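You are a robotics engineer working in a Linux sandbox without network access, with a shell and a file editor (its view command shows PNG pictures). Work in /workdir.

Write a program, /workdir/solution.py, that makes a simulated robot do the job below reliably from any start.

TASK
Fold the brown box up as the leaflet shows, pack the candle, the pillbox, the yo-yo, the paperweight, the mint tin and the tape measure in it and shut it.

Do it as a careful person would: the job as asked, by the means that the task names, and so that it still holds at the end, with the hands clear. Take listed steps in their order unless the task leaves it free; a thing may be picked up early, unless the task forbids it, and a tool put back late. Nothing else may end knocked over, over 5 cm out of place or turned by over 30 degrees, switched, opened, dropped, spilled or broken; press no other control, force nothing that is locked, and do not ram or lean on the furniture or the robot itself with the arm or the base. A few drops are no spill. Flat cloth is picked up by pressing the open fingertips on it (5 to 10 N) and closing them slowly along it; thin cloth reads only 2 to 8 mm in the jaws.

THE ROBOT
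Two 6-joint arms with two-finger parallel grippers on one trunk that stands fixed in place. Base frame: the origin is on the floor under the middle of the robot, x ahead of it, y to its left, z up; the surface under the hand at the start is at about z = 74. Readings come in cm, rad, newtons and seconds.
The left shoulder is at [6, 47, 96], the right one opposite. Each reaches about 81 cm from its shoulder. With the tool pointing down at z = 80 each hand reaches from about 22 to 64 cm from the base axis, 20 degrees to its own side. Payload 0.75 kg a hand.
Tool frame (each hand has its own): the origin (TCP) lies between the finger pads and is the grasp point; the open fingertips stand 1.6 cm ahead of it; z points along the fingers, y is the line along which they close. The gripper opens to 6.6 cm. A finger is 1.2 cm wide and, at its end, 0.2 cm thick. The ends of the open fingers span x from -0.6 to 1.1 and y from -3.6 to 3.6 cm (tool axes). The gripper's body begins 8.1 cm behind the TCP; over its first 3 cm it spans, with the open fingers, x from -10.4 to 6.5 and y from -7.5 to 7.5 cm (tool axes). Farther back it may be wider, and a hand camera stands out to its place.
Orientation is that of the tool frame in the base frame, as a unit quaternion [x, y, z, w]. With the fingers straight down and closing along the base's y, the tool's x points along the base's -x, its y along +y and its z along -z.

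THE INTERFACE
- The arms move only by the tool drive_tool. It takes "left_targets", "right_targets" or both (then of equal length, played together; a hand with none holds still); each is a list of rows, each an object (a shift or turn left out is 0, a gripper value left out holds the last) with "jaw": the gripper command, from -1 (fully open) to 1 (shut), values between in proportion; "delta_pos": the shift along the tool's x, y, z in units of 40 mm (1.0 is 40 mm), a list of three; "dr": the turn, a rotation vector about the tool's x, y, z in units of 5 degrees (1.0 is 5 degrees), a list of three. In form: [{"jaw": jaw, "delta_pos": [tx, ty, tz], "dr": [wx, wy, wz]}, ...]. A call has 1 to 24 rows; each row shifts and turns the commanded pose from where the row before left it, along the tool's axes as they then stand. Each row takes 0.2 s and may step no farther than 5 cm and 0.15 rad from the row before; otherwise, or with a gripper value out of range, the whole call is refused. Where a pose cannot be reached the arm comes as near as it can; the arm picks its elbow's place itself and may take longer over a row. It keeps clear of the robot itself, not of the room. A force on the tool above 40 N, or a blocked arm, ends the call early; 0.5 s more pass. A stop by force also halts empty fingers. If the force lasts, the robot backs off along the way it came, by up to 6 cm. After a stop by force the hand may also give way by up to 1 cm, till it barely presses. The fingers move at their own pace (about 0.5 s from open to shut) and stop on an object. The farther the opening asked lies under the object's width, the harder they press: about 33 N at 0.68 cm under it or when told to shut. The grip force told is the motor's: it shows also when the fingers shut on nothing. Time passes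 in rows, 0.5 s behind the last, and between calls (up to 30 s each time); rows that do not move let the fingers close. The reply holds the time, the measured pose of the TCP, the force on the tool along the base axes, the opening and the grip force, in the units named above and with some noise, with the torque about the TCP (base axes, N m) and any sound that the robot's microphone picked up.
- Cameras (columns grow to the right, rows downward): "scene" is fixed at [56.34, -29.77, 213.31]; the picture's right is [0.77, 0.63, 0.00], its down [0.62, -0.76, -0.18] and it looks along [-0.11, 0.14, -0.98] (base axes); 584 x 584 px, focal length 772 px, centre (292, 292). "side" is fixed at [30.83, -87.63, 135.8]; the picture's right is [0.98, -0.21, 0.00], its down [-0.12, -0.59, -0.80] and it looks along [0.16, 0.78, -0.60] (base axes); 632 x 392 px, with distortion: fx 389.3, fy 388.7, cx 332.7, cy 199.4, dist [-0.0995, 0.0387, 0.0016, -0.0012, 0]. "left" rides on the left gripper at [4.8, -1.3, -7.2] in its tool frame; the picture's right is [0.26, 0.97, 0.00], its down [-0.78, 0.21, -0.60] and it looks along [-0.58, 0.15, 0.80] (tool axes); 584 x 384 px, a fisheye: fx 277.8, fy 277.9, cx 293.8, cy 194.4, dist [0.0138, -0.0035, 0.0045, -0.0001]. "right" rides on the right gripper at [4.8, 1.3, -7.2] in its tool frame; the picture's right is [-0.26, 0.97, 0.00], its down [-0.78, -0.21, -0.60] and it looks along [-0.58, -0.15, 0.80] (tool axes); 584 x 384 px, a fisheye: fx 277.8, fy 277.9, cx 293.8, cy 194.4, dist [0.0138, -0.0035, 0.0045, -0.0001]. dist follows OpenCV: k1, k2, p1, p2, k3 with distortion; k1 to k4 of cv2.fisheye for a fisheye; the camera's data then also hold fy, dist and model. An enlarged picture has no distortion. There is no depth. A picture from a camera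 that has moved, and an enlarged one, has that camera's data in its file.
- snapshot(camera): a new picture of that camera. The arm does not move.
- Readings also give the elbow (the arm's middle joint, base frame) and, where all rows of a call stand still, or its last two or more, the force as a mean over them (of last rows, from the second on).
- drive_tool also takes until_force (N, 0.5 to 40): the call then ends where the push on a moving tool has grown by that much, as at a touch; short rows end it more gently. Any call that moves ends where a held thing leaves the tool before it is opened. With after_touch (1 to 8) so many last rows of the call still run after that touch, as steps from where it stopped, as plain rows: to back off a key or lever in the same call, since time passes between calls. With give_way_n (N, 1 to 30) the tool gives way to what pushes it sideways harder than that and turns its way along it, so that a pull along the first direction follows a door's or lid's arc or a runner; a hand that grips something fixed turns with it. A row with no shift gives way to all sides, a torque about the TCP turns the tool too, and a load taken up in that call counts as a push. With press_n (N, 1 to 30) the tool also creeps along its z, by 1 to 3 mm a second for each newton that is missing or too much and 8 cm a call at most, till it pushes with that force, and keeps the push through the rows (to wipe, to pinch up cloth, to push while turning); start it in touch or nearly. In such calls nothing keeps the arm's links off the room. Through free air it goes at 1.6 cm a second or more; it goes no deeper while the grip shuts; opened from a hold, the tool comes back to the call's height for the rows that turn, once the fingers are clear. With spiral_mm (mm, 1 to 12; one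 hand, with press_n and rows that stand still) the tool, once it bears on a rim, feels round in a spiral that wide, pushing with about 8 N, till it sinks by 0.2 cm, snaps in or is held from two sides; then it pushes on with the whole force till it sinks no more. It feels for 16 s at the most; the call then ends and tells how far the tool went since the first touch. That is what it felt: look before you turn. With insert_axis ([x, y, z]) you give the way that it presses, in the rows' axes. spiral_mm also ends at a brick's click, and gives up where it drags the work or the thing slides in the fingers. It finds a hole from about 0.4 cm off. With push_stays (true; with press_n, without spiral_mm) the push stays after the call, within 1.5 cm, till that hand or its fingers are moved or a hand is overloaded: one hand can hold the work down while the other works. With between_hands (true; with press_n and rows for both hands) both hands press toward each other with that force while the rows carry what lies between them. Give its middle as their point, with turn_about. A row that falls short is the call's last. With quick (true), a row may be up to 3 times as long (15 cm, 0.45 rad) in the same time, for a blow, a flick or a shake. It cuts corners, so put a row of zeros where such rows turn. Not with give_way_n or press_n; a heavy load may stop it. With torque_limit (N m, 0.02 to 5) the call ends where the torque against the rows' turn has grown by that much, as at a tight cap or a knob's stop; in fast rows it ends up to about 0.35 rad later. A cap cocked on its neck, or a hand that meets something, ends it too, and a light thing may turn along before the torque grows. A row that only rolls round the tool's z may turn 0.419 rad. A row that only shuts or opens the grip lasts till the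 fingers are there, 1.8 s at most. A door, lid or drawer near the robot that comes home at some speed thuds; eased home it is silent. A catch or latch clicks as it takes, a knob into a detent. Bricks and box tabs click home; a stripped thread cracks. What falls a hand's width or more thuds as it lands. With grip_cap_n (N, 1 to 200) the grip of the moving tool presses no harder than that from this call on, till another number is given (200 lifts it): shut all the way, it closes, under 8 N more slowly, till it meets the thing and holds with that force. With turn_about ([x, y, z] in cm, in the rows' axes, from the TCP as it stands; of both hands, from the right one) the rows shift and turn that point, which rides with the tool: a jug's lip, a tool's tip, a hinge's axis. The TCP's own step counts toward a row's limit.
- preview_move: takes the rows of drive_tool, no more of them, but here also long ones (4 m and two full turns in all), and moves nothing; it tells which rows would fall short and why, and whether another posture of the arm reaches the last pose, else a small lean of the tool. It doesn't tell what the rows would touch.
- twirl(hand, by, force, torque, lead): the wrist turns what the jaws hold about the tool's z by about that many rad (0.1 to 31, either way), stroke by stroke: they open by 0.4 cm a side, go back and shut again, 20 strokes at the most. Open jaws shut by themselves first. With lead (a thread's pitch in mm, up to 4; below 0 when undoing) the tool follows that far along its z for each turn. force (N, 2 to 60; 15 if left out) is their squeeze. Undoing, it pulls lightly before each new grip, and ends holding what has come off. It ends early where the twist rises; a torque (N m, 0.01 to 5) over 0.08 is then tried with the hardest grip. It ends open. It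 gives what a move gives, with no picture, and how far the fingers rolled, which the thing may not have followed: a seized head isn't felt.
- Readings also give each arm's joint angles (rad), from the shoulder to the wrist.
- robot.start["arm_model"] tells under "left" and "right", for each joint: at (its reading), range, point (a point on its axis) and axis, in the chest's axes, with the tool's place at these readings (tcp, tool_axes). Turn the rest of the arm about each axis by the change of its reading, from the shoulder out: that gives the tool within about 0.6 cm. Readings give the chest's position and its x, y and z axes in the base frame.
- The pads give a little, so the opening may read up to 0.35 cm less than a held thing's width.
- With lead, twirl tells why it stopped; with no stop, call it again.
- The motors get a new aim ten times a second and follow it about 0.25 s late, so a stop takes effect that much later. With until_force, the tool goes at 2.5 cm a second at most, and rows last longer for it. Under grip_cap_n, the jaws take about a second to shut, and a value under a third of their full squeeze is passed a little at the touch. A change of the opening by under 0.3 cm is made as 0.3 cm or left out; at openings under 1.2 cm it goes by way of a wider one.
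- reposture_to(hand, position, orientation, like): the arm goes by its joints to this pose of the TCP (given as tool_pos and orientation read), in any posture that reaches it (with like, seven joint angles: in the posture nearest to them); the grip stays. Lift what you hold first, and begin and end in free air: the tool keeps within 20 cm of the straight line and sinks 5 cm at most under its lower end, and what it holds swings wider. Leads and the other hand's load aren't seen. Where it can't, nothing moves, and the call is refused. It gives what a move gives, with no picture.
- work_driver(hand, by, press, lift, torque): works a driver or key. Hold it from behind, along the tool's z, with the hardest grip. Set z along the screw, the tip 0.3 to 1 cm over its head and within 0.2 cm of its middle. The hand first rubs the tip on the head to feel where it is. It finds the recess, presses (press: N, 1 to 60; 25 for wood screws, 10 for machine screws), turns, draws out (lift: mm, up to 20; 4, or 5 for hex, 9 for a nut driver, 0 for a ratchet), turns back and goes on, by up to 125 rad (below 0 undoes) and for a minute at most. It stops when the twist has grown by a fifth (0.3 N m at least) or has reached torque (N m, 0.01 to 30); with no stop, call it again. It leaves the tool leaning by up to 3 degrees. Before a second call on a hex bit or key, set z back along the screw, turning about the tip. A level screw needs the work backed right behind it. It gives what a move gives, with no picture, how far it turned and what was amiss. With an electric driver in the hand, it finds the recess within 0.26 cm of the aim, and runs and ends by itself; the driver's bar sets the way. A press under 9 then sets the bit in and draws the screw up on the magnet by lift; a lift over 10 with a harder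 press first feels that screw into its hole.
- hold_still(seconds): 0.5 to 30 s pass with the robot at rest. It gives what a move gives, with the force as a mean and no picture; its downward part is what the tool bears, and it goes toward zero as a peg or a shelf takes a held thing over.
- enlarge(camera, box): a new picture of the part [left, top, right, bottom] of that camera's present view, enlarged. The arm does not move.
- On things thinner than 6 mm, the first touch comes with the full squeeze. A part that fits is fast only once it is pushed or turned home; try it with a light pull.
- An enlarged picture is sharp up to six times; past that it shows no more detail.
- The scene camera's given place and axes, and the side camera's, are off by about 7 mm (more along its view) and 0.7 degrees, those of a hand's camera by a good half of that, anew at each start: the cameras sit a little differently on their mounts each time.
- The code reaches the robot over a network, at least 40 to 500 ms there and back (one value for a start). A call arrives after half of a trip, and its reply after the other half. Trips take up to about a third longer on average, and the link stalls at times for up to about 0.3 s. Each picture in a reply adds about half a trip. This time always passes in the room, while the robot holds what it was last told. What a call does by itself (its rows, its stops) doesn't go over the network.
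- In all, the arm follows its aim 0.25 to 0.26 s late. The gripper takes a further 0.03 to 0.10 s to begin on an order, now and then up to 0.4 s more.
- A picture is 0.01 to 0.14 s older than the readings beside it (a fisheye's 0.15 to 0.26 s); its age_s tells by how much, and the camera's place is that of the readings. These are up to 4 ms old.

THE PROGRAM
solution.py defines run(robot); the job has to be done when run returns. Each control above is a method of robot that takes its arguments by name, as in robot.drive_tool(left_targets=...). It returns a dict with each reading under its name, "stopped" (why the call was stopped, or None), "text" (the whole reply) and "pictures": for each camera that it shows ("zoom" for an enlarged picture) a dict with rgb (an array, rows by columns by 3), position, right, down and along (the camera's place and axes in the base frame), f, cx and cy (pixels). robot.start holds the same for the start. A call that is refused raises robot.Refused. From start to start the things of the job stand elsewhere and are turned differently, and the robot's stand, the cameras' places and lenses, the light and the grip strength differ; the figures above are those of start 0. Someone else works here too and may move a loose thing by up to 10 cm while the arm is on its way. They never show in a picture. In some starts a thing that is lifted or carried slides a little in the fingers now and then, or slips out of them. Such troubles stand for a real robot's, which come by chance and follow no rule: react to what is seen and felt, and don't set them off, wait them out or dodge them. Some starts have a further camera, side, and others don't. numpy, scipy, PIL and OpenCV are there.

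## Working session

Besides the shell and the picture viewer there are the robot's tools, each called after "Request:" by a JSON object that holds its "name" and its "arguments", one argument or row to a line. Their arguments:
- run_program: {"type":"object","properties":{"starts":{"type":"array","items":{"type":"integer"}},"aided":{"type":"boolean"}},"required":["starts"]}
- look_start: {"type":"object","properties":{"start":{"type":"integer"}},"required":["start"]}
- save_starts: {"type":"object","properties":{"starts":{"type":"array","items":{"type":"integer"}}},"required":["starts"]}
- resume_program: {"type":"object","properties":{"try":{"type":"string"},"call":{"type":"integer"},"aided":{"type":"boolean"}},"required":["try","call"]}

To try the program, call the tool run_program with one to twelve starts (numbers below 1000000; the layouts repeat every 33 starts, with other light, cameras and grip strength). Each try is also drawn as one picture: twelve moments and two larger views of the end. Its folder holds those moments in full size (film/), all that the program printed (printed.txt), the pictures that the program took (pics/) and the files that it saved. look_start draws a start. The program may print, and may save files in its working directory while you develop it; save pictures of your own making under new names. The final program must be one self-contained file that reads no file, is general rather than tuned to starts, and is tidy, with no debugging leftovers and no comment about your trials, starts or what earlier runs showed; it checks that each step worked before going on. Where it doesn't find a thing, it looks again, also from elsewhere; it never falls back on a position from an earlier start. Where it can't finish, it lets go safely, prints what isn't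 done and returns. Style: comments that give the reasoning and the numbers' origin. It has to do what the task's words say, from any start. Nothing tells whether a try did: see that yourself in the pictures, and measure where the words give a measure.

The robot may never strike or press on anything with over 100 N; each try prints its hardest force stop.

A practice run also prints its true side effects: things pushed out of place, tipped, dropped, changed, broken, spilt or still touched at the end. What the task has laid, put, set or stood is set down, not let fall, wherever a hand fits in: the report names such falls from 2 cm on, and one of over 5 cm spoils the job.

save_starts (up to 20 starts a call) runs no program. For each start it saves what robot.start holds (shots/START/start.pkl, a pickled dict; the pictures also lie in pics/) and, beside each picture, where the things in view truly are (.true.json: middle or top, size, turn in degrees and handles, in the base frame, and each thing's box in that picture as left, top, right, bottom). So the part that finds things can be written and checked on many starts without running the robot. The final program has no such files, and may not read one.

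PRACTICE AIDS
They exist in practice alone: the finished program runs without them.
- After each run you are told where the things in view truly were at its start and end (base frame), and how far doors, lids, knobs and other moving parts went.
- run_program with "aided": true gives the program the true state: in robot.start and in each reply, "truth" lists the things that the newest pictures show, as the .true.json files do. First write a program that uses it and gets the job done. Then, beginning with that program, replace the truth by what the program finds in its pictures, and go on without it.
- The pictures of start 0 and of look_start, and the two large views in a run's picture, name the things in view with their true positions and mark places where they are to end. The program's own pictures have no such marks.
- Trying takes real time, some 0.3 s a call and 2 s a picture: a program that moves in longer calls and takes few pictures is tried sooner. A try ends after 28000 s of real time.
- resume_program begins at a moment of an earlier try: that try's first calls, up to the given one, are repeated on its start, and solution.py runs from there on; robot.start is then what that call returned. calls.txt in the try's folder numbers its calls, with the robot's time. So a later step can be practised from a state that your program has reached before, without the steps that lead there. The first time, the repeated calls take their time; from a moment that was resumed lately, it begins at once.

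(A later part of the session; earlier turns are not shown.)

```bash
cd /workdir; cat s/a_geo.py s/b_arms.py
```

```text
"""Fold a roll-end mailer box from its flat blank, pack six things in it and shut it.

Lengths are in cm, forces in N, angles in degrees unless they are joint angles or named as radians.

The job follows the leaflet: side walls, ears, front wall, inner wall into its slots, lid wings and tuck,
back wall; then the things go in and the lid is shut. Every step runs in a loop of look, check, act, so a
step that did not take, or a thing that was moved, is simply met again from what the pictures show.

Two facts shape all the folding. The creases are stiffer than the blank is heavy, so a flap only folds
while something holds the card beside its crease. And a crease springs back to about 0.55 of the angle it
was bent to, less 5 degrees, so a flap that has to stand upright is first bent nearly double.
"""
import contextlib
import copy
import re
from typing import NamedTuple, Optional

import cv2
import numpy as np
from scipy.optimize import least_squares
from scipy.spatial import cKDTree
from scipy.spatial.transform import Rotation

# ------------------------------------------------------------------------------------------------ geometry

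X, Y, UP = np.eye(3)
TABLE = 74.0    # height of the table top in the base frame
TIP = 1.75      # from the TCP to where the fingertips bear on a surface
WIDE = 6.6      # the gripper's full opening


def vec(*values):
    return np.array(values, float)


def unit(v):
    return v / np.linalg.norm(v, axis=-1, keepdims=True)


def sin(degrees):
    return np.sin(np.radians(degrees))


def cos(degrees):
    return np.cos(np.radians(degrees))


def spin(rotation_vector):
    return Rotation.from_rotvec(rotation_vector).as_matrix()


def rotation_vector(matrix):
    return Rotation.from_matrix(matrix).as_rotvec()


def turn(axis, degrees):
    """Rotation matrix, or a stack of them for an array of angles."""
    return spin(np.multiply.outer(np.radians(degrees), axis))


class Pose(NamedTuple):
    """Place and axes of the tool, with the opening to ask for there (None keeps the last)."""
    p: np.ndarray
    R: np.ndarray
    opening: Optional[float] = None

    def shifted(self, by):
        return self._replace(p=self.p + by)

    def turned(self, rotation, about):
        return self._replace(p=about + rotation @ (self.p - about), R=rotation @ self.R)

    def pitched(self, degrees, about):
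        """Leant about the closing line, which leaves the pads' planes as they are."""
        return self.turned(turn(self.R[:, 1], degrees), about)

    def opened(self, opening):
        return self._replace(opening=opening)

    @property
    def tips(self):
        """The point midway between the fingertips."""
        return self.p + self.R[:, 2] * TIP


def hand_at(tips, along, across, opening=None):
    """The pose whose fingers point `along`, close along `across` and end either side of `tips`."""
    return Pose(tips - along * TIP, np.c_[np.cross(across, along), across, along], opening)


def straddle(tip, out, roll, width, sign, opening=None):
    """One fingertip on `tip`, the other `width` away in the direction `out` raised by `roll`.

    `sign` picks between the two hand orientations that do this."""
    across = out * cos(roll) + UP * sin(roll)
    return hand_at(tip + across * width / 2, out * sin(roll) - UP * cos(roll), sign * across, opening)


def straddle_outer(tip, out, roll, width, sign, opening=None):
    """As `straddle`, but `tip` is the place of the outer fingertip."""
    return straddle(tip - (out * cos(roll) + UP * sin(roll)) * width, out, roll, width, sign, opening)


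# ----------------------------------------------------------------------------------------------- arm model
# Link lengths and joint ranges are those of robot.start["arm_model"]; the arms mirror each other.

SIDE = {"right": 1, "left": -1}
UPPER_ARM, FOREARM, HAND = vec(6, 0, 30), 30.0, 19.97
JOINT_RANGE = np.array([[-3.05, 3.05], [-1.81, 1.22], [0.04, 3.1], [-3.05, 3.05], [-1.83, 2.19],
                        [-3.05, 3.05]])
# Radians that each joint yields per N m; the drives are soft enough to press by aiming past a surface.
SOFTNESS = vec(6, 2.5, 2.5, 10, 14, 40) / 1000
# Radians that each joint hangs below its aim when the upper arm, the forearm or the hand stands out level.
DROOP = np.array([[0, 0, 0], [12.7, 12.3, 1.75], [0, 4.8, 0.7], [0, 0, 4.6], [0, 0, 4.6], [0, 0, 0]]) / 1000
# Radians by which friction leaves each joint short of its aim; the shoulder's share grows with its load.
DEAD_BAND, DEAD_BAND_PER_SAG = vec(2.2, 3, 6.5, 1.9, 3.4, 2.6) / 1000, vec(0, 0.54, 0, 0, 0, 0)
# Points on the hand's outline in tool axes: fingers, finger rail, hand camera and the larger camera housing.
HAND_OUTLINE = np.array([(x, s * y, z) for s in (1, -1) for x, y, z in (
    (0.3, 3.5, 1.6), (0, 4.8, -1.4), (0, 5.4, -2.8), (0, 6, -4.4), (2.5, 7.5, -7.3), (-2.5, 7.5, -7.3),
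    (6.2, 2, -6.6), (-10.7, 2.5, -9))])


def shoulder(hand):
    return vec(6, -47 * SIDE[hand], 96)


def linkage(hand, q):
    """Tool place and axes at these joint angles, with a point on each joint's axis and its direction."""
    mirror = SIDE[hand]
    p, R, points, axes = shoulder(hand), np.eye(3), [], []
    links = (0 * UP, UPPER_ARM, FOREARM * UP, 0 * UP, 0 * UP, HAND * UP)
    for angle, axis, link in zip(q, (mirror * UP, Y, Y, mirror * UP, Y, mirror * UP), links):
        points.append(p)
        axes.append(R @ axis)
        R = R @ spin(axis * angle)
        p = p + R @ link
    return p, R, np.array(points), np.array(axes)


def forward(hand, q):
    return Pose(*linkage(hand, q)[:2])


def inverse(hand, p, R):
    """Elbow-up joint angles for one pose or for arrays of poses; NaN where the arm is too short."""
    wrist = p - R[..., 2] * HAND - shoulder(hand)
    out = np.hypot(wrist[..., 0], wrist[..., 1])
    upper, kink = np.linalg.norm(UPPER_ARM), np.arctan2(UPPER_ARM[0], UPPER_ARM[2])
    with np.errstate(invalid="ignore"):
        elbow = np.arccos((out ** 2 + wrist[..., 2] ** 2 - upper ** 2 - FOREARM ** 2) / (2 * upper * FOREARM))
    heading = np.arctan2(wrist[..., 1], wrist[..., 0])
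    lift = np.arctan2(out, wrist[..., 2]) - np.arctan2(FOREARM * np.sin(elbow), upper + FOREARM * np.cos(elbow))
    ch, sh, cp, sp = np.cos(heading), np.sin(heading), np.cos(lift + elbow), np.sin(lift + elbow)
    forearm = np.stack([np.stack([ch * cp, sh * cp, -sp], -1), np.stack([-sh, ch, 0 * ch], -1),
                        np.stack([ch * sp, sh * sp, cp], -1)], -2)
    M, mirror = forearm @ R, SIDE[hand]
    return np.stack([mirror * heading, lift - kink, elbow + kink, mirror * np.arctan2(M[..., 1, 2], M[..., 0, 2]),
                     np.arccos(np.clip(M[..., 2, 2], -1, 1)),
                     mirror * np.arctan2(M[..., 2, 1], -M[..., 2, 0])], -1)


def body_of(hand, q, opening=WIDE):
    """Balls, as rows of centre and radius, that cover the arm and its hand."""
    p, R, points, _ = linkage(hand, q)
    links = [(*(a + (b - a) * k), 6.0) for a, b in ((points[1], points[2]), (points[2], points[4]))
             for k in np.linspace(0, 1, 7)]
    fingers = [(0.3, s * (opening / 2 + 0.27 * k), TIP - k, 0.9 + 0.3 * k) for s in (1, -1)
               for k in (0, 1, 2.2, 3.6, 5.2)]
    balls = np.array(fingers + [(0, 5, -9, 4), (0, -5, -9, 4), (0, 0, -13, 7), (-7.5, 0, -12, 5), (5, 0, -8, 2.5)])
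    return np.r_[links, np.c_[p + balls[:, :3] @ R.T, balls[:, 3]]]


def hidden_by(balls, eye, points):
    """Which of the points the balls hide from the eye."""
    centres, radii = balls[:, :3] - eye, balls[:, 3]
    squares = (centres ** 2).sum(1)
    along = unit(points - eye) @ centres.T
    return ((along > 0) & (squares - along ** 2 < radii ** 2) & (squares > (radii + 2) ** 2)).any(-1)


def gap_between(balls, others):
    return (np.linalg.norm(balls[:, None, :3] - others[:, :3], axis=-1) - balls[:, None, 3] - others[:, 3]).min()


def outline_of(p, R):
    return p[..., None, :] + HAND_OUTLINE @ np.swapaxes(R, -1, -2)


def ease(hand, p, R):
    """How much room, roughly in cm, the arm has to spare at these poses; below 0 it cannot work there.

    It keeps off the stretched elbow, the straight wrist, the joints' ends (the shoulder needs some travel
    left to press with) and the robot's own platform, which the robot refuses to come nearer than x = 18."""
    q = inverse(hand, p, R)
    stretch = 60.0 - np.linalg.norm(p - R[..., 2] * HAND - shoulder(hand), axis=-1)
    body = outline_of(p, R)
    platform = (body[..., 0] - np.where(body[..., 2] < 86, 19.3, 16)).min(-1)
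    joints = np.minimum.reduce([(1.15 - q[..., 1]) * 25, (q[..., 4] - 0.27) * 12, (2.1 - q[..., 4]) * 12,
                                (2.9 - abs(q[..., 3])) * 12, (2.95 - abs(q[..., 5])) * 12])
    return np.fmin(np.minimum(stretch, platform), joints)


def wrist_ease(q):
    """As `ease`, for how near the wrist comes to straight between poses; it would have to spin round there."""
    bend = q[..., 4] * np.exp(1j * q[..., 3])
    way = np.roll(bend, -1, -1) - bend
    way[..., -1] = 0
    share = np.clip(-(bend * way.conj()).real / (abs(way) ** 2 + 1e-9), 0, 1)
    return (abs(bend + share * way).min(-1) - 0.27) * 12


def reaches(hand, poses, spare=0.0):
    return ease(hand, np.array([k.p for k in poses]), np.array([k.R for k in poses])).min() >= spare


def eased(hand, pose, about=None, spare=0.0):
    """The pose leant toward the shoulder, about the fingertips, just as far as it takes to reach it."""
    axis = unit(np.cross(pose.p - shoulder(hand), UP))
    leant = [pose.turned(turn(axis, k), pose.tips if about is None else about) for k in range(45)]
    room = ease(hand, np.array([k.p for k in leant]), np.array([k.R for k in leant]))
    return leant[np.argmax(np.minimum(room, spare))]


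def sag_of(hand, q):
    """How far the arm's own weight turns each joint from its aim."""
    _, R, points, axes = linkage(hand, q)
    return np.cross(axes, DROOP @ unit(np.array([points[2] - points[1], points[4] - points[2], R[:, 2]]))) @ -UP


# -------------------------------------------------------------------------------------------------- motion

class Snag(Exception):
    """A move ended early; the step backs off, looks and tries again."""


class Unfinished(Exception):
    """A step cannot be done."""


class Rig:
    """The robot, its newest readings and its two arms."""

    def __init__(self, robot):
        self.robot, self.reply, self.clicks = robot, robot.start, 0
        self.right, self.left = Arm(self, "right"), Arm(self, "left")
        self.arms = (self.right, self.left)

    def call(self, control, **arguments):
        self.reply = {**self.reply, **getattr(self.robot, control)(**arguments)}      # pictures come without readings
        for line in re.findall(r"heard:.*", self.reply["text"]):
            self.clicks += line.count("click")
        return self.reply

    def picture(self, camera, room, part=None):
        if part is None:
            picture = self.call("snapshot", camera=camera)["pictures"][camera]
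        else:
            picture = self.call("enlarge", camera=camera, box=[int(k) for k in part])["pictures"]["zoom"]
        return Camera(picture, self.bodies(), room)

    def bodies(self):
        return np.concatenate([arm.body() for arm in self.arms])


class Arm:
    """Moves a hand to true poses: it allows for the joints' zero errors, their friction and the wanted push."""

    def __init__(self, rig, hand):
        self.rig, self.hand = rig, hand
        self.zero = np.zeros(6)         # true joint angles less their readings
        self.mount = np.zeros(6)        # error of the hand camera's given place and axes
        self.way = np.zeros(6)          # side of its dead band that each joint stands on, -1 to 1
        self.trim = np.zeros(3)         # shift of the aim that the last goal turned out to need
        self.push = np.zeros(3)         # force to exert, base axes
        self.opening, self.cap, self.cap_sent = WIDE, 200, 200
        self.sent = self.command()      # the commanded pose, from which rows count
        self.goal, self.aimed = self.pose(), self.joints()
        self.in_step = True             # whether `sent` is known to be what the robot holds
        self.loaded = False             # whether it carries a thing

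    def read(self, name):
        return self.rig.reply[f"{self.hand}_{name}"]

    def reading(self):
        return Pose(vec(*self.read("tool_pos")), Rotation.from_quat(self.read("orientation")).as_matrix())

    def joints(self):
        return vec(*self.read("joint angles"))[[0, 1, 3, 4, 5, 6]]      # the third reading is no real joint

    def pose(self):
        """The true pose; the tool reading adds the digits that the rounded joint readings lack."""
        q = self.joints()
        return forward(self.hand, q + self.zero).shifted(self.reading().p - forward(self.hand, q).p)

    def command(self):
        """The commanded pose, as the readings betray it: the hand hangs below it, 0.13 cm less for each newton."""
        here = self.reading()
        q = inverse(self.hand, here.p, here.R)
        return forward(self.hand, q - sag_of(self.hand, q)).shifted(-0.13 * self.read("ft_force")[2] * UP)

    def body(self):
        return body_of(self.hand, self.joints() + self.zero, self.read("width"))

    def is_up(self):
        return self.pose().tips[2] > TABLE + 8

    def sweep(self, pose):
        """Balls that cover the arm on its way to `pose`."""
        return np.concatenate([body_of(self.hand, q) for q in np.linspace(self.joints(), self.solve(pose), 5)])

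    def solve(self, pose):
        q = inverse(self.hand, pose.p, pose.R)
        if np.isnan(q).any():
            raise Snag(f"a pose is out of the {self.hand} arm's reach")
        return q

    def aim(self, pose):
        """The pose to command so that the hand comes to `pose` and pushes as asked."""
        q = self.solve(pose.shifted(self.trim))
        self.way = np.clip(self.way + (q - self.aimed) / 0.0012, -1, 1)
        p, _, points, axes = linkage(self.hand, q)
        give = SOFTNESS * (np.cross(axes, p - points) @ self.push) / 100
        # While pressing, the shoulder's dead band must stay taken up toward the push, or the push is lost.
        self.way[1] = np.clip(self.way[1] + give[1] / 0.003, -1, 1)
        sag = sag_of(self.hand, q)
        friction = (DEAD_BAND + DEAD_BAND_PER_SAG * abs(sag)) * self.way
        self.goal, self.aimed = pose.opened(None), q
        return forward(self.hand, np.clip(q - self.zero - sag + friction + give, *(JOINT_RANGE + (0.01, -0.01)).T))

    def stations_to(self, pose, last, quick):
        """The commanded poses, a row apart, that lead from the command `last` to `pose`."""
        aim = self.aim(pose)
        if pose.opening is not None:
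            self.opening = pose.opening
        shift, twist = aim.p - last.p, rotation_vector(last.R.T @ aim.R)
        count = int(max(np.linalg.norm(shift) / 4.8, np.linalg.norm(twist) / 0.148) / (3 if quick else 1)) + 1
        return [Pose(last.p + shift * k, last.R @ spin(twist * k), self.opening)
                for k in np.arange(1, count + 1) / count]

    def follow(self, poses, quick=False):
        """Pass through the poses, about one to a row."""
        poses = list(poses)
        for pose in poses:
            self.solve(pose.shifted(self.trim))
        while poses:
            stations, owners = [], []
            while poses and len(stations) < 20:
                more = self.stations_to(poses[0], stations[-1] if stations else self.sent, quick)
                stations += more
                owners += [poses.pop(0)] * len(more)
            for first in range(0, len(stations), 24):
                row = self.send(stations[first:first + 24], quick)
                if row is not None:
                    poses = owners[first + row:] + poses
                    self.aimed = self.joints() + self.zero
                    break

    def send(self, stations, quick):
        """Drive through the stations. Returns the one to go on from if a harmless stop broke the call off."""
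        rows = [{"jaw": float(np.clip(1 - 2 * b.opening / WIDE, -1, 1)), "delta_pos": list((b.p - a.p) @ a.R / 4),
                 "dr": list(np.degrees(rotation_vector(a.R.T @ b.R)) / 5)}
                for a, b in zip([self.sent] + stations, stations)]
        options = {"quick": True} if quick else {}
        if self.cap != self.cap_sent:
            options["grip_cap_n"] = self.cap_sent = self.cap
        reply = self.rig.call("drive_tool", **{f"{self.hand}_targets": rows}, **options)
        short = re.search(r"out of reach.*", reply["text"])       # a row that falls short is the call's last
        trouble = reply["stopped"] or (short and short[0])
        where = re.search(r"row (\d+)", trouble or "")
        row = min(int(where[1]) if where else len(rows), len(rows)) - 1
        self.sent = stations[row]
        if not trouble:
            return None
        self.opening = self.sent.opening
        if not reply["stopped"]:
            self.in_step = False
            raise Snag(f"the {self.hand} hand fell short")
        # Any stop sets the command of both hands to where they stand, and so ends their pushes.
        for arm in self.rig.arms:
            arm.sent = arm.command()
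        if "left the tool" in trouble and not self.loaded:
            # A flap that slides out of a pinch is part of folding it.
            for arm in self.rig.arms:
                if arm is not self and arm.push.any():
                    arm.stay()
            return row
        for arm in self.rig.arms:
            arm.stand()
        raise Snag(re.split(r"[;(]", trouble.split(": ", 1)[-1])[0].strip())

    def stand(self):
        """Take the present pose as the goal."""
        self.goal, self.aimed = self.pose(), self.joints() + self.zero
        self.push, self.trim = np.zeros(3), np.zeros(3)

    def straight(self, *stops, step=3.0, start=None):
        """Poses on straight lines through the stops."""
        poses, last = [], start or self.goal
        for stop in stops:
            shift, twist = stop.p - last.p, rotation_vector(last.R.T @ stop.R)
            count = int(max(np.linalg.norm(shift) / step, np.linalg.norm(twist) / min(0.11, step / 20))) + 1
            poses += [Pose(last.p + shift * k, last.R @ spin(twist * k), stop.opening)
                      for k in np.arange(1, count + 1) / count]
            last = stop
        return poses

    def line(self, *stops, step=3.0):
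        self.follow(self.straight(*stops, step=step))

    def travel(self, pose, height=9.0):
        """Go up till the fingertips are `height` over the table, across by the joints, and down to `pose`."""
        def lifted(k):
            return eased(self.hand, k.shifted(UP * max(0.0, TABLE + height - k.tips[2])), spare=-0.25)

        start, end = lifted(self.goal), lifted(pose)
        self.trim = self.trim / 2
        a, b = self.solve(start), self.solve(end)
        count = int(max(abs(b - a)[:3].sum() / 0.1, abs(b - a)[3:].max() / 0.3)) + 1
        across = [forward(self.hand, a + (b - a) * k / count).opened(pose.opening) for k in range(1, count + 1)]
        # Quick rows cut corners unless a still row stands in each; the last lets the arm come to rest.
        rise = self.straight(start) + [start] if np.linalg.norm(start.p - self.goal.p) > 0.3 else []
        drop = [end] + self.straight(pose, start=end) if np.linalg.norm(end.p - pose.p) > 0.3 else []
        self.follow(rise + across + drop + [pose], quick=True)

    def stay(self, rows=1):
        self.follow([self.goal] * rows)

    def settle(self, within=0.1, tries=3):
        """Close the gap that friction leaves between goal and pose."""
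        for _ in range(tries):
            gap = self.goal.p - self.pose().p
            if np.linalg.norm(gap) <= within:
                return
            self.trim = np.clip(self.trim + 0.8 * gap, -0.7, 0.7)       # a larger gap is a contact, not friction
            self.stay()

    def bear(self, reading):
        """Press down till the force reads so much; about 10 N of that is the shoulder's friction."""
        self.push = -UP * max(reading - 14, 4)
        self.stay(2)
        for _ in range(4):
            if self.pose().p[2] < self.goal.p[2] - 0.9:
                raise Snag("the fingertips found nothing to press on")
            missing = reading - self.read("ft_force")[2]
            if missing < 2.5:
                return
            self.push = self.push - UP * min(missing, 13) * 0.9
            self.stay(2)

    def ease_off(self):
        """Press less where the force nears the 40 N at which the robot stops."""
        excess = np.linalg.norm(self.read("ft_force")) - 29
        self.push = self.push * np.clip(1 - excess / max(np.linalg.norm(self.push), 1), 0.6, 1)

    def unload(self, rise=0.0):
        """End the push before the hand moves on, or it would drag the card along."""
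        if self.push.any() or rise:
            self.push = np.zeros(3)
            self.follow([self.goal.shifted(rise * UP)] * 2)

    def grip(self, opening, cap=200):
        self.opening, self.cap = opening, cap
        self.stay(2)
        return self.read("width")

    def back_off(self):
        """Let go and draw the fingers out along their own length, from wherever a move ended."""
        self.stand()
        here, self.cap = self.pose(), 200
        if here.tips[2] < TABLE + 14:
            # Opening a rolled hand jabs its lower fingertip downward, where it can stick in the card.
            up = here.shifted((0.3 + abs(here.R[2, 1])) * UP)
            up, out = up.opened(min(self.read("width") + 1.5, WIDE)), up.shifted(-3 * here.R[:, 2])
            out, clear = (eased(self.hand, out.shifted(k * UP)) for k in (0, 7))
            for stops in ([up.opened(None)] * 2, [up] * 2, [out], [clear]):
                with contextlib.suppress(Snag):     # each part of the way out is worth trying
                    self.line(*stops)
        self.regain_step()

    def regain_step(self):
        """A row that fell short leaves the command unknown; a move by the joints sets it to the reading."""
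        if not self.in_step:
            here = self.reading()
            with contextlib.suppress(self.rig.robot.Refused):       # as it is close to the other hand
                self.rig.call("reposture_to", hand=self.hand, position=list(here.p + UP),
                              orientation=list(Rotation.from_matrix(here.R).as_quat()), like=self.read("joint angles"))
                self.in_step = True
            self.sent = self.command()
            self.stand()
```

```bash
cd /workdir; cat s/c_box.py s/d_cam.py; cat w/t33.py w/ld2.py w/mock.py
```

```text
# ----------------------------------------------------------------------------------------------- box model
# Box frame: origin under the middle of the floor, Y toward the front wall, X toward the "far" side (the box
# is worked with its front to the robot's left). Outlines are measured on the flat blank.

CARD = 0.3                          # thickness; every hinge lies in the middle of it
HALF_WIDTH, HALF_DEPTH = 10.15, 8.65
WALL, ROLL_TOP, INNER_WALL, BACK_WALL, LID = 4.51, 0.67, 4.29, 4.57, 16.28     # hinge to hinge or edge
RIM = 4.8                           # height of the rolled front wall
ENDS = {"far": 1, "near": -1}


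class Panel(NamedTuple):
    parent: Optional[str]
    hinge: np.ndarray       # middle of the crease, on the flat blank
    out: np.ndarray         # direction from the crease to the free edge, on the flat blank
    outline: list           # counter-clockwise


def mirrored(points):
    return [(-x, y) for x, y in points[::-1]]


def blank_panels():
    def panel(parent, x, y, out, outline):
        return Panel(parent, vec(x, y, CARD / 2), out, outline)

    def across(parent, y, out, half):
        return panel(parent, 0, y, out, half + mirrored(half))

    panels = {
        "floor": across(None, 0, Y, [(10.15, -8.65), (10.15, 8.65)]),
        "front wall": across("floor", 8.65, Y, [(10.2, 8.65), (10.33, 9.25), (10.33, 13.16)]),
        "wall top": across("front wall", 13.16, Y, [(9.92, 13.16), (9.92, 13.83)]),
        "inner wall": across("wall top", 13.83, Y, [(9.92, 13.83), (9.62, 18.12), (7.37, 18.12), (7.18, 18.43),
                                                    (4.08, 18.43), (3.88, 18.12)]),
        "back wall": across("floor", -8.65, -Y, [(10.19, -13.22), (10.19, -8.65)]),
        "lid": across("back wall", -13.22, -Y, [(9.66, -29.5), (9.66, -13.22)]),
        "tuck": across("lid", -29.5, -Y, [(8.08, -33.24), (9.28, -29.5)]),
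    }
    for end, s in ENDS.items():
        flip = list if s > 0 else mirrored
        side = f"{end} side"
        panels[side] = panel("floor", 10.15 * s, 0, s * X, flip([(10.15, -8.3), (14.7, -8.3), (14.7, 8.3),
                                                                 (10.15, 8.3)]))
        panels[f"{end} front ear"] = panel(side, 12.5 * s, 8.3, Y, flip([
            (10.52, 8.3), (14.51, 8.3), (14.51, 12.2), (13.52, 14.17), (10.52, 14.17)]))
        panels[f"{end} back ear"] = panel(side, 12.5 * s, -8.3, -Y, flip([
            (10.52, -8.3), (10.52, -13.63), (13.52, -13.63), (14.51, -11.62), (14.51, -8.3)]))
        panels[f"{end} wing"] = panel("lid", 9.66 * s, -22.5, s * X, flip([
            (9.66, -13.8), (9.66, -28.95), (13.45, -27.45), (13.45, -17.93), (12.47, -16.05), (11.52, -14.78),
            (10.61, -14.08)]))
    return panels


PANELS = blank_panels()
NAMES = list(PANELS)
HINGES = NAMES[1:]
CELL, CORNER = 0.04, vec(-16, -35)      # grain and origin of the blank's raster


def blank_raster():
    """Which panel each point of the flat blank belongs to; -1 beside it."""
    raster = np.full((1400, 800), -1, np.int16)
    for k, panel in enumerate(PANELS.values()):
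        corners = ((np.array(panel.outline) - CORNER) / CELL - 0.5) * 16
        cv2.fillPoly(raster, [np.round(corners).astype(np.int32)], k, shift=4)
    return raster


RASTER = blank_raster()


def panel_under(xy):
    cells = np.clip((xy - CORNER) / CELL, 0, [799, 1399]).astype(int)
    return RASTER[cells[..., 1], cells[..., 0]]


def edge_samples(spacing=0.45):
    """Points along all cut edges and creases: panel, place, outward normal and the crease's hinge or 0."""
    samples = []
    for k, panel in enumerate(PANELS.values()):
        corners = np.array(panel.outline, float)
        for a, b in zip(corners, np.roll(corners, -1, 0)):
            length = np.linalg.norm(b - a)
            count, normal = int((length - 0.3) / spacing), vec(b[1] - a[1], a[0] - b[0]) / length
            for share in (np.arange(count) + 0.5) / max(count, 1):
                place = a + (b - a) * (0.15 + share * (length - 0.3)) / length
                beyond = panel_under(place + 0.08 * normal)
                if beyond < 0 or NAMES[beyond] == panel.parent or PANELS[NAMES[beyond]].parent == NAMES[k]:
                    samples.append((k, (*place, CARD / 2), (*normal, 0), max(k, beyond) * (beyond >= 0)))
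    return [np.array(column) for column in zip(*samples)]


EDGE_PANEL, EDGE_PLACE, EDGE_NORMAL, EDGE_HINGE = edge_samples()
# The rolled front wall holds itself, its ears and the sides square.
ROLLED = {"front wall": 90, "wall top": 83, "inner wall": 97, "far side": 90, "near side": 90,
          "far front ear": 90, "near front ear": 90}
# So do the walls hold all that hangs on the lid, once its tuck is in.
TUCKED = {"back wall": 88, "tuck": 88, "far wing": 90, "near wing": 90, "far back ear": 90, "near back ear": 90}
SHUT = {**TUCKED, "lid": 90}
SPRUNG = {"back wall": 47, "lid": 31, "tuck": 76}       # where they rest if the tuck does not hold


class Box:
    """Where the box stands and how far each crease is folded."""

    def __init__(self, origin, yaw, angles=None):
        self.origin, self.yaw = vec(*origin), float(yaw)
        self.angles = dict(angles or dict.fromkeys(HINGES, 0.0))

    def moved(self, origin, yaw):
        return Box(origin, yaw, self.angles)

    def put(self, pose):
        return self.moved(pose.p, np.degrees(np.arctan2(pose.R[1, 0], pose.R[0, 0])))

    def folded(self, angles):
        return Box(self.origin, self.yaw, {**self.angles, **angles})

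    @property
    def R(self):
        return turn(UP, self.yaw)

    def point(self, local):
        return self.origin + local @ self.R.T

    def local(self, point):
        return (point - self.origin) @ self.R

    def world(self, pose):
        return Pose(self.point(pose.p), self.R @ pose.R, pose.opening)

    def own(self, pose):
        return Pose(self.local(pose.p), self.R.T @ pose.R, pose.opening)

    def holds(self, point):
        return (abs(self.local(point)[:2]) < (HALF_WIDTH, HALF_DEPTH)).all()

    def frames(self):
        """For each panel the rotation and shift that take the flat blank's points to the base frame."""
        frames = {"floor": (self.R, self.origin)}
        for name in HINGES:
            panel = PANELS[name]
            R, t = frames[panel.parent]
            fold = turn(np.cross(panel.out, UP), self.angles[name])
            frames[name] = (R @ fold, t + R @ (panel.hinge - fold @ panel.hinge))
        return [np.array(column) for column in zip(*(frames[name] for name in NAMES))]

    def edges(self):
        R, t = self.frames()
        return np.einsum("nij,nj->ni", R[EDGE_PANEL], EDGE_PLACE) + t[EDGE_PANEL]

    def lines(self):
        """Every edge sample on the inner and then on the outer face, and the edge's direction there."""
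        R = self.frames()[0][EDGE_PANEL]
        middle, out, face = self.edges(), np.einsum("nij,nj->ni", R, EDGE_NORMAL), R[..., 2]
        # The inner faces of a folded crease meet short of the hinge.
        short = np.tan(np.radians(np.clip(self.edge_angles(), 0, 120) / 2))
        inner = middle + (face - out * short[:, None]) * CARD / 2
        return np.r_[inner, middle - face * CARD / 2], np.tile(np.cross(out, face), (2, 1))

    def edge_angles(self):
        return vec(0, *(self.angles[name] for name in HINGES))[EDGE_HINGE]

    def has(self, angles):
        return angles.items() <= self.angles.items()

    def loose_hinges(self):
        """The creases that are bent and free to swing."""
        held = HINGES if self.has(TUCKED) else ROLLED if self.has(ROLLED) else ()
        return [name for name in HINGES if self.angles[name] > 4 and name not in held]

    def cast(self, eye, rays):
        """How far each ray goes till it meets card, and the panel that it meets (-1: none)."""
        depth, met = np.full(rays.shape[:-1], np.inf), np.full(rays.shape[:-1], -1)
        for k, (R, t) in enumerate(zip(*self.frames())):
            start, along = (eye - t) @ R, rays @ R
            for face in (0.0, CARD / 2, CARD):
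                reach = (face - start[2]) / (along[..., 2] + 1e-12)
                panel = panel_under(start[:2] + reach[..., None] * along[..., :2])
                hit = (reach > 0) & (reach < depth) & (panel == k)
                depth[hit], met[hit] = reach[hit], k
        return depth, met

    def front_profile(self):
        """Joints of the front wall's strip as (y, z) from its hinge, and the direction of each piece."""
        slopes = np.cumsum([self.angles[name] for name in ("front wall", "wall top", "inner wall")])
        pieces = np.c_[cos(slopes), sin(slopes)] * vec(WALL, ROLL_TOP, INNER_WALL)[:, None]
        return np.cumsum(pieces, 0), slopes


# ------------------------------------------------------------------------------------------------- cameras

class Camera:
    """A picture with the lens and the pose of the camera that took it."""

    def __init__(self, picture, bodies, room=None):
        self.image, self.bodies, self.room = np.asarray(picture["rgb"], np.float32), bodies, room
        smooth = blur(self.image, 0.8)
        self.features = np.dstack([warmth(smooth), lightness(smooth)])
        self.p = vec(*picture["position"])
        u, _, v = np.linalg.svd(np.c_[picture["right"], picture["down"], picture["along"]])
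        self.R = u @ v
        self.focal = vec(picture["f"], picture.get("fy", picture["f"]))
        self.centre = vec(picture["cx"], picture["cy"]) - 0.5       # pixel centres lie at whole numbers
        self.fisheye = picture.get("model") == "fisheye"
        self.dist = vec(*picture.get("dist", [0] * 5))
        self.size = vec(*self.image.shape[1::-1])

    def placed(self, p, R):
        other = copy.copy(self)
        other.p, other.R = p, R
        return other

    def misses(self, points):
        """Which points lie outside the picture or behind the robot."""
        return ~self.shows(self.project(points)) | hidden_by(self.bodies, self.p, points)

    def on_table(self, pixels):
        """Which pixels look at the table; against the wooden floor beyond its edge, card does not show."""
        rays = self.rays(pixels)
        return self.room is None or self.room.support(self.p + rays * (TABLE - self.p[2]) / rays[..., 2:]) > 0

    def widening(self, angle):
        return 1 + np.polyval(self.dist[3::-1], angle ** 2) * angle ** 2

    def project(self, points):
        v = (points - self.p) @ self.R
        if self.fisheye:
            off_axis = np.hypot(v[..., :1], v[..., 1:2]) + 1e-9
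            angle = np.arctan2(off_axis, v[..., 2:])
            return v[..., :2] / off_axis * angle * self.widening(angle) * self.focal + self.centre
        return v[..., :2] / np.maximum(v[..., 2:], 1e-3) * self.focal + self.centre

    def rays(self, pixels):
        v = (pixels - self.centre) / self.focal
        if not self.fisheye:
            return unit(np.concatenate([v, np.ones_like(v[..., :1])], -1)) @ self.R.T
        angle = radius = np.linalg.norm(v, axis=-1, keepdims=True) + 1e-9
        for _ in range(4):
            angle = radius / self.widening(angle)
        return np.concatenate([v / radius * np.sin(angle), np.cos(angle)], -1) @ self.R.T

    def shows(self, pixels, border=3):
        return ((pixels > border) & (pixels < self.size - 1 - border)).all(-1)

    def frame_round(self, points, spare=12):
        """The square part of the picture that holds these points."""
        pixels = self.project(points)
        low, high = pixels.min(0) - spare, pixels.max(0) + spare
        half = min(max((high - low).max(), self.size[0] / 6), self.size.min()) / 2
        middle = np.clip((low + high) / 2, half, self.size - half)
        return np.r_[middle - half, middle + half]


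def sample(image, pixels, outside=0.0):
    """Bilinear samples at an array of pixel places of two or more dimensions."""
    return cv2.remap(image, pixels[..., 0].astype(np.float32), pixels[..., 1].astype(np.float32),
                     cv2.INTER_LINEAR, borderMode=cv2.BORDER_CONSTANT, borderValue=(outside,) * 3)


def blur(image, sigma):
    return cv2.GaussianBlur(image, (0, 0), sigma)


def disc(radius):
    return cv2.getStructuringElement(cv2.MORPH_ELLIPSE, (2 * radius + 1,) * 2)


def morph(mask, operation, radius):
    return cv2.morphologyEx(mask.astype(np.uint8), operation, disc(radius)) > 0


def warmth(image):
    """Red against blue, free of brightness: about 0.6 on card, 0 on the table and the robot, below on blue."""
    return np.log((image[..., 0] + 8) / (image[..., 2] + 8))


def lightness(image):
    return np.log(image.mean(-1) + 8)


class Grid:
    """A level raster in the base frame; its rows run along y and its columns along x."""

    def __init__(self, low, high, cell):
        self.low, self.cell = vec(*low), cell
        self.xy = np.stack(np.meshgrid(*(np.arange(a, b, cell, float) for a, b in zip(low, high))), -1)

    def points(self, z):
        return np.concatenate([self.xy, np.full_like(self.xy[..., :1], z)], -1)

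    def cells(self, points):
        return (points[..., :2] - self.low) / self.cell

    def look_up(self, values, points):
        cells = np.clip(np.round(self.cells(points)), 0, vec(*self.xy.shape[1::-1]) - 1).astype(int)
        return values[cells[..., 1], cells[..., 0]]

    def view(self, camera, z):
        """The picture as seen from straight above, true for whatever lies at height z."""
        points = self.points(z)
        pixels = camera.project(points)
        pixels_per_cell = self.cell * camera.focal[0] / np.linalg.norm(points.mean((0, 1)) - camera.p)
        return sample(blur(camera.image, max(0.4 * pixels_per_cell, 0.5)), pixels)

    def distance_to(self, mask):
        """Signed distance in cm, negative inside the mask."""
        def outside(k):
            return cv2.distanceTransform((~k).astype(np.uint8), cv2.DIST_L2, 5)

        return np.clip((outside(mask) - outside(~mask)) * self.cell, -50, 50)
exec(open("/workdir/w/ld2.py").read())
run='102_start151'; j=job_of(run,'state_484.pkl')
for n in (484,496,518):
    j.box=at(run,n)['b']; st=RollFront(); needs=j.needs_of([st]); c=Carry(j.room,j.box); here=place_of(j.room,j.box)
    print(n,j.box.origin,j.box.yaw,[round(k.room_at(here)[0],1) for k in needs],here.footing(j.box),list(c.need.ways))
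    for x,y,yaw in ((41,-11,4),(41,-13,4),(41,-15,4),(42,-10,8),(43,-10,-8),(43,-11,-4),(41,-12,0)):
        p=Places(j.room,np.array([[x,y,74.]]),vec(yaw)); e=p.points(j.box.local(j.box.edges()[::4]))[0]; cl=j.room.clearance(e)
        print('  ',x,y,yaw,[round(k.room_at(p)[0],1) for k in needs+[c.need]],p.footing(j.box).round(1),e[cl.argmin()],cl.min())
h=j.room.height; im=cv2.applyColorMap(np.clip(h*25,0,255).astype(np.uint8),cv2.COLORMAP_JET); v=j.room.grid.view(j.overviews[-1],74)[...,::-1].astype(np.uint8)
cv2.imwrite('/workdir/w/m.png',cv2.resize(np.hstack([v,cv2.addWeighted(v,.5,im,.5,0)])[::-1],None,fx=2.4,fy=2.4))
exec(open('/workdir/w/load.py').read())
def job_of(run,state):
    s=pickle.load(open(f'/workdir/runs/{run}/{state}','rb')); cam=lambda d:Camera(d['raw'],d['bodies']).placed(d['p'],d['R'])
    j=Job.__new__(Job); j.whole=cam(s['whole']); j.box,j.blank=Box(*s['box']),Box(*s['blank']); j.overviews=[cam(d) for d in s['overviews']]; j.map_room(); return j
def at(run,n,kind='look'):
    for f in sorted(glob.glob(f'/workdir/runs/{run}/d*_{kind}.pkl')):
        if pickle.load(open(f,'rb'))['n']>=n: return rec(f)
def tname(h): return 'brown box ' + h.replace('far', 'left').replace('near', 'right').replace('wing', 'lid wing').replace('tuck', 'lid flap')
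def true_box(T):
    t = T['brown box']; b = Box((*t['centre'][:2], TABLE), t['yaw'] % 360 - 180, {h: T.get(tname(h), {}).get('now', 0) for h in HINGES})
    p = b.local(vec(*T[tname('lid')]['pivot'])); a = np.degrees(np.arctan2(p[2] - .15, -8.65 - p[1])); b.angles['back wall'] = a if a > 4 else 0
    return b
def sh(b): return f"{b.origin[:2]} {b.yaw:.0f} "+' '.join(f"{''.join(w[0] for w in h.split())}{b.angles[h]:.0f}" for h in ('back wall','lid','tuck','far wing','near wing','far back ear','near back ear'))
def pic(run,name,j,bodies=np.zeros((0,4))):
    d=json.load(open(f'/workdir/runs/{run}/pics/{name}.json')); d['rgb']=cv2.imread(f'/workdir/runs/{run}/pics/{name}.png')[...,::-1]
    c=Camera(d,bodies,j.room)
    if name.endswith(('zoom','scene')):
        g=Camera({**json.load(open(f'/workdir/runs/{run}/pics/000_scene.json')),'rgb':d['rgb']},bodies).R; c=c.placed(j.whole.p,j.whole.R@g.T@c.R)
    return c
exec(open('/workdir/w/load.py').read())
DEAD_BAND=DEAD_BAND*0; DEAD_BAND_PER_SAG=DEAD_BAND; SOFTNESS=SOFTNESS*0
class Robot:
    class Refused(Exception): pass
    def __init__(s,st):
        s.start=st; s.r=dict(st); s.t=0; s.n=0; s.worst={}; s.gaps={}; s.tag=''; s.room=None
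    def drive_tool(s,quick=False,grip_cap_n=None,**k):
        (key,rows),=k.items(); h=key[:-8]; p,R=s.cmd[h]; assert 1<=len(rows)<=24
        for r in rows:
            d=vec(*r['delta_pos'])*4; w=np.radians(vec(*r['dr'])*5); m=3 if quick else 1; assert np.linalg.norm(d)<=5*m and np.linalg.norm(w)<=.15*m
            p=p+R@d; R=R@spin(w); e=ease(h,p,R); c=s.room.clearance(outline_of(p,R)).min() if s.room else 9
            o=s.worst.get(s.tag,(9,9)); s.worst[s.tag]=(min(o[0],e),min(o[1],c))
            oh='left' if h=='right' else 'right'; g=gap_between(body_of(h,inverse(h,p,R),(1-r['jaw'])*3.3),body_of(oh,inverse(oh,*s.cmd[oh]),s.r[oh+'_width'])); s.gaps[s.tag]=min(s.gaps.get(s.tag,9),g)
        s.cmd[h]=(p,R); q=inverse(h,p,R); q=q+sag_of(h,q); p,R=forward(h,q)[:2]; s.t+=.2*len(rows)+.8; s.n+=1
        s.r.update({h+'_tool_pos':p,h+'_orientation':Rotation.from_matrix(R).as_quat(),h+'_joint angles':np.insert(q,2,0),h+'_width':max((1-r['jaw'])*3.3,5.3*(s.tag[:4]=='Fold' and r['jaw']==1 and grip_cap_n!=20)),h+'_ft_force':[0,0,35],'stopped':None,'text':'','time_s':s.t}); return s.r
    def hold_still(s,seconds): s.t+=seconds; return s.r
class Mock(Job):
    def note(s,t): pass
    def survey(s):
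        t=s.T['brown box']; s.box=s.blank=Box((*t['centre'][:2],74),t['yaw']%360-180); s.overviews=[s.whole]; s.map_room(); s.rig.robot.room=s.room
    def calibrate(s,arm):
        ps=[eased(arm.hand,s.world(k),spare=1) for k in view_poses(arm.hand)]; ok=[p for p in ps if s.room.ease(arm.hand,p.p,p.R)>=0]; s.log.append(f'cal{len(ok)}'); s.rig.robot.tag='cal'
        for p in ok: s.travel(arm,p)
    def box_has_moved(s): return False
    def find_things(s):
        if not hasattr(s,'things'): s.things={k.name:Thing(k,vec(*s.T[k.name]['centre'][:2],74.9),s.T[k.name]['yaw']+90*(k.period==60)) for k in KINDS}
        s.things={n:(t._replace(foot=cell_of(s.box,t.kind),heading=s.box.yaw+90) if n in s.step.set_in else t) for n,t in s.things.items()}
        return dict(s.things)
    def way(s,need):
        w=super().way(need); e=place_of(s.room,s.box).ease(need.hand,need.ways[w])[0]
        if e<0: s.log.append(f'[{s.rig.robot.tag} {e:.1f}]')
        return w
    def work_through(s,step,later):
        s.step=step; s.rig.robot.tag=type(step).__name__[:6]+''.join(w[0] for w in step.name.split()[-3:]); super().work_through(step,later)
    def look(s,hinges=(),earlier=None):
        s.clear_view(s.surround(1),s.right); A=s.box.angles; st=getattr(s,'step',None)
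        if not hinges: return
        if isinstance(st,Fold): h=hinges[0]; A[h]=17 if A[h]<9 else 37 if A[h]<30 and st.bend_to>100 else st.wanted+6
        elif isinstance(st,Ear): A[hinges[1]]=65
        elif isinstance(st,RaiseFront): A.update({'front wall':41,'wall top':30})
        elif isinstance(st,RollFront): A.update(ROLLED); s.rig.clicks=2
        elif isinstance(st,BackEars): A.update({h:92 for h in hinges})
        elif isinstance(st,RaiseBack): A['back wall']=30
        elif isinstance(st,Shut): A.update({'back wall':90,'lid':90})
_c=Carry.run
def cr(self,job,place):
    job.log.append(f'{job.rig.robot.tag}>({place.origin[0]:.0f},{place.origin[1]:.0f},{place.yaw:.0f})'); t=job.rig.robot.tag; job.rig.robot.tag='carry'; _c(self,job,place); job.rig.robot.tag=t
Carry.run=cr
def take(self,job,thing,move):
    a=job.arms[move.hand]; job.travel(a,move.pick.shifted(4.8*UP)); a.line(move.pick); a.line(move.raised,move.over,move.put); a.line(move.put.shifted(5*UP))
    R=move.put.R@move.pick.R.T; foot=move.put.p+R@(thing.foot-move.pick.p); old=job.things[thing.kind.name]; job.things[thing.kind.name]=Thing(old.kind,foot,old.heading+np.degrees(rotation_vector(R)[2]))
    job.log.append(f"{thing.kind.name[0]}{move.hand[0].upper()}{np.degrees(np.arccos(min(-move.pick.R[2,2],1))):.0f}"+('' if move.packs else f'({foot[0]:.0f},{foot[1]:.0f})'))
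    if move.packs: self.set_in.add(thing.kind.name)
_pl=Transfer.plan
Pack.take=take; Pack.bring=lambda *a:None; Pack.tries=15
if __name__=='__main__':
  for n in map(int,sys.argv[1:]):
    st,T=start(n); r=Robot(st); j=Mock(r); j.T=T; r.cmd={a.hand:a.sent[:2] for a in j.rig.arms}; j.log=[]; t0=time.time(); j.run()
    print(n,f't{r.t:.0f} n{r.n} cpu{time.time()-t0:.0f}',' '.join(k for k in j.log if k!='cal8' and not re.match('[cpymt][LR]',k)),'maxpitch',max([int(re.match(r'..(\d+)',k)[1]) for k in j.log if re.match(r'[cpymt][LR]\d',k)],default=-1),'| BAD',' '.join(f'{k}:{a:.1f}/{b:.1f}' for k,(a,b) in r.worst.items() if a<-.8 or b<0 and k[:4]!='Pack'),'| GAP',' '.join(f'{k}:{g:.1f}' for k,g in r.gaps.items() if g<0))
```

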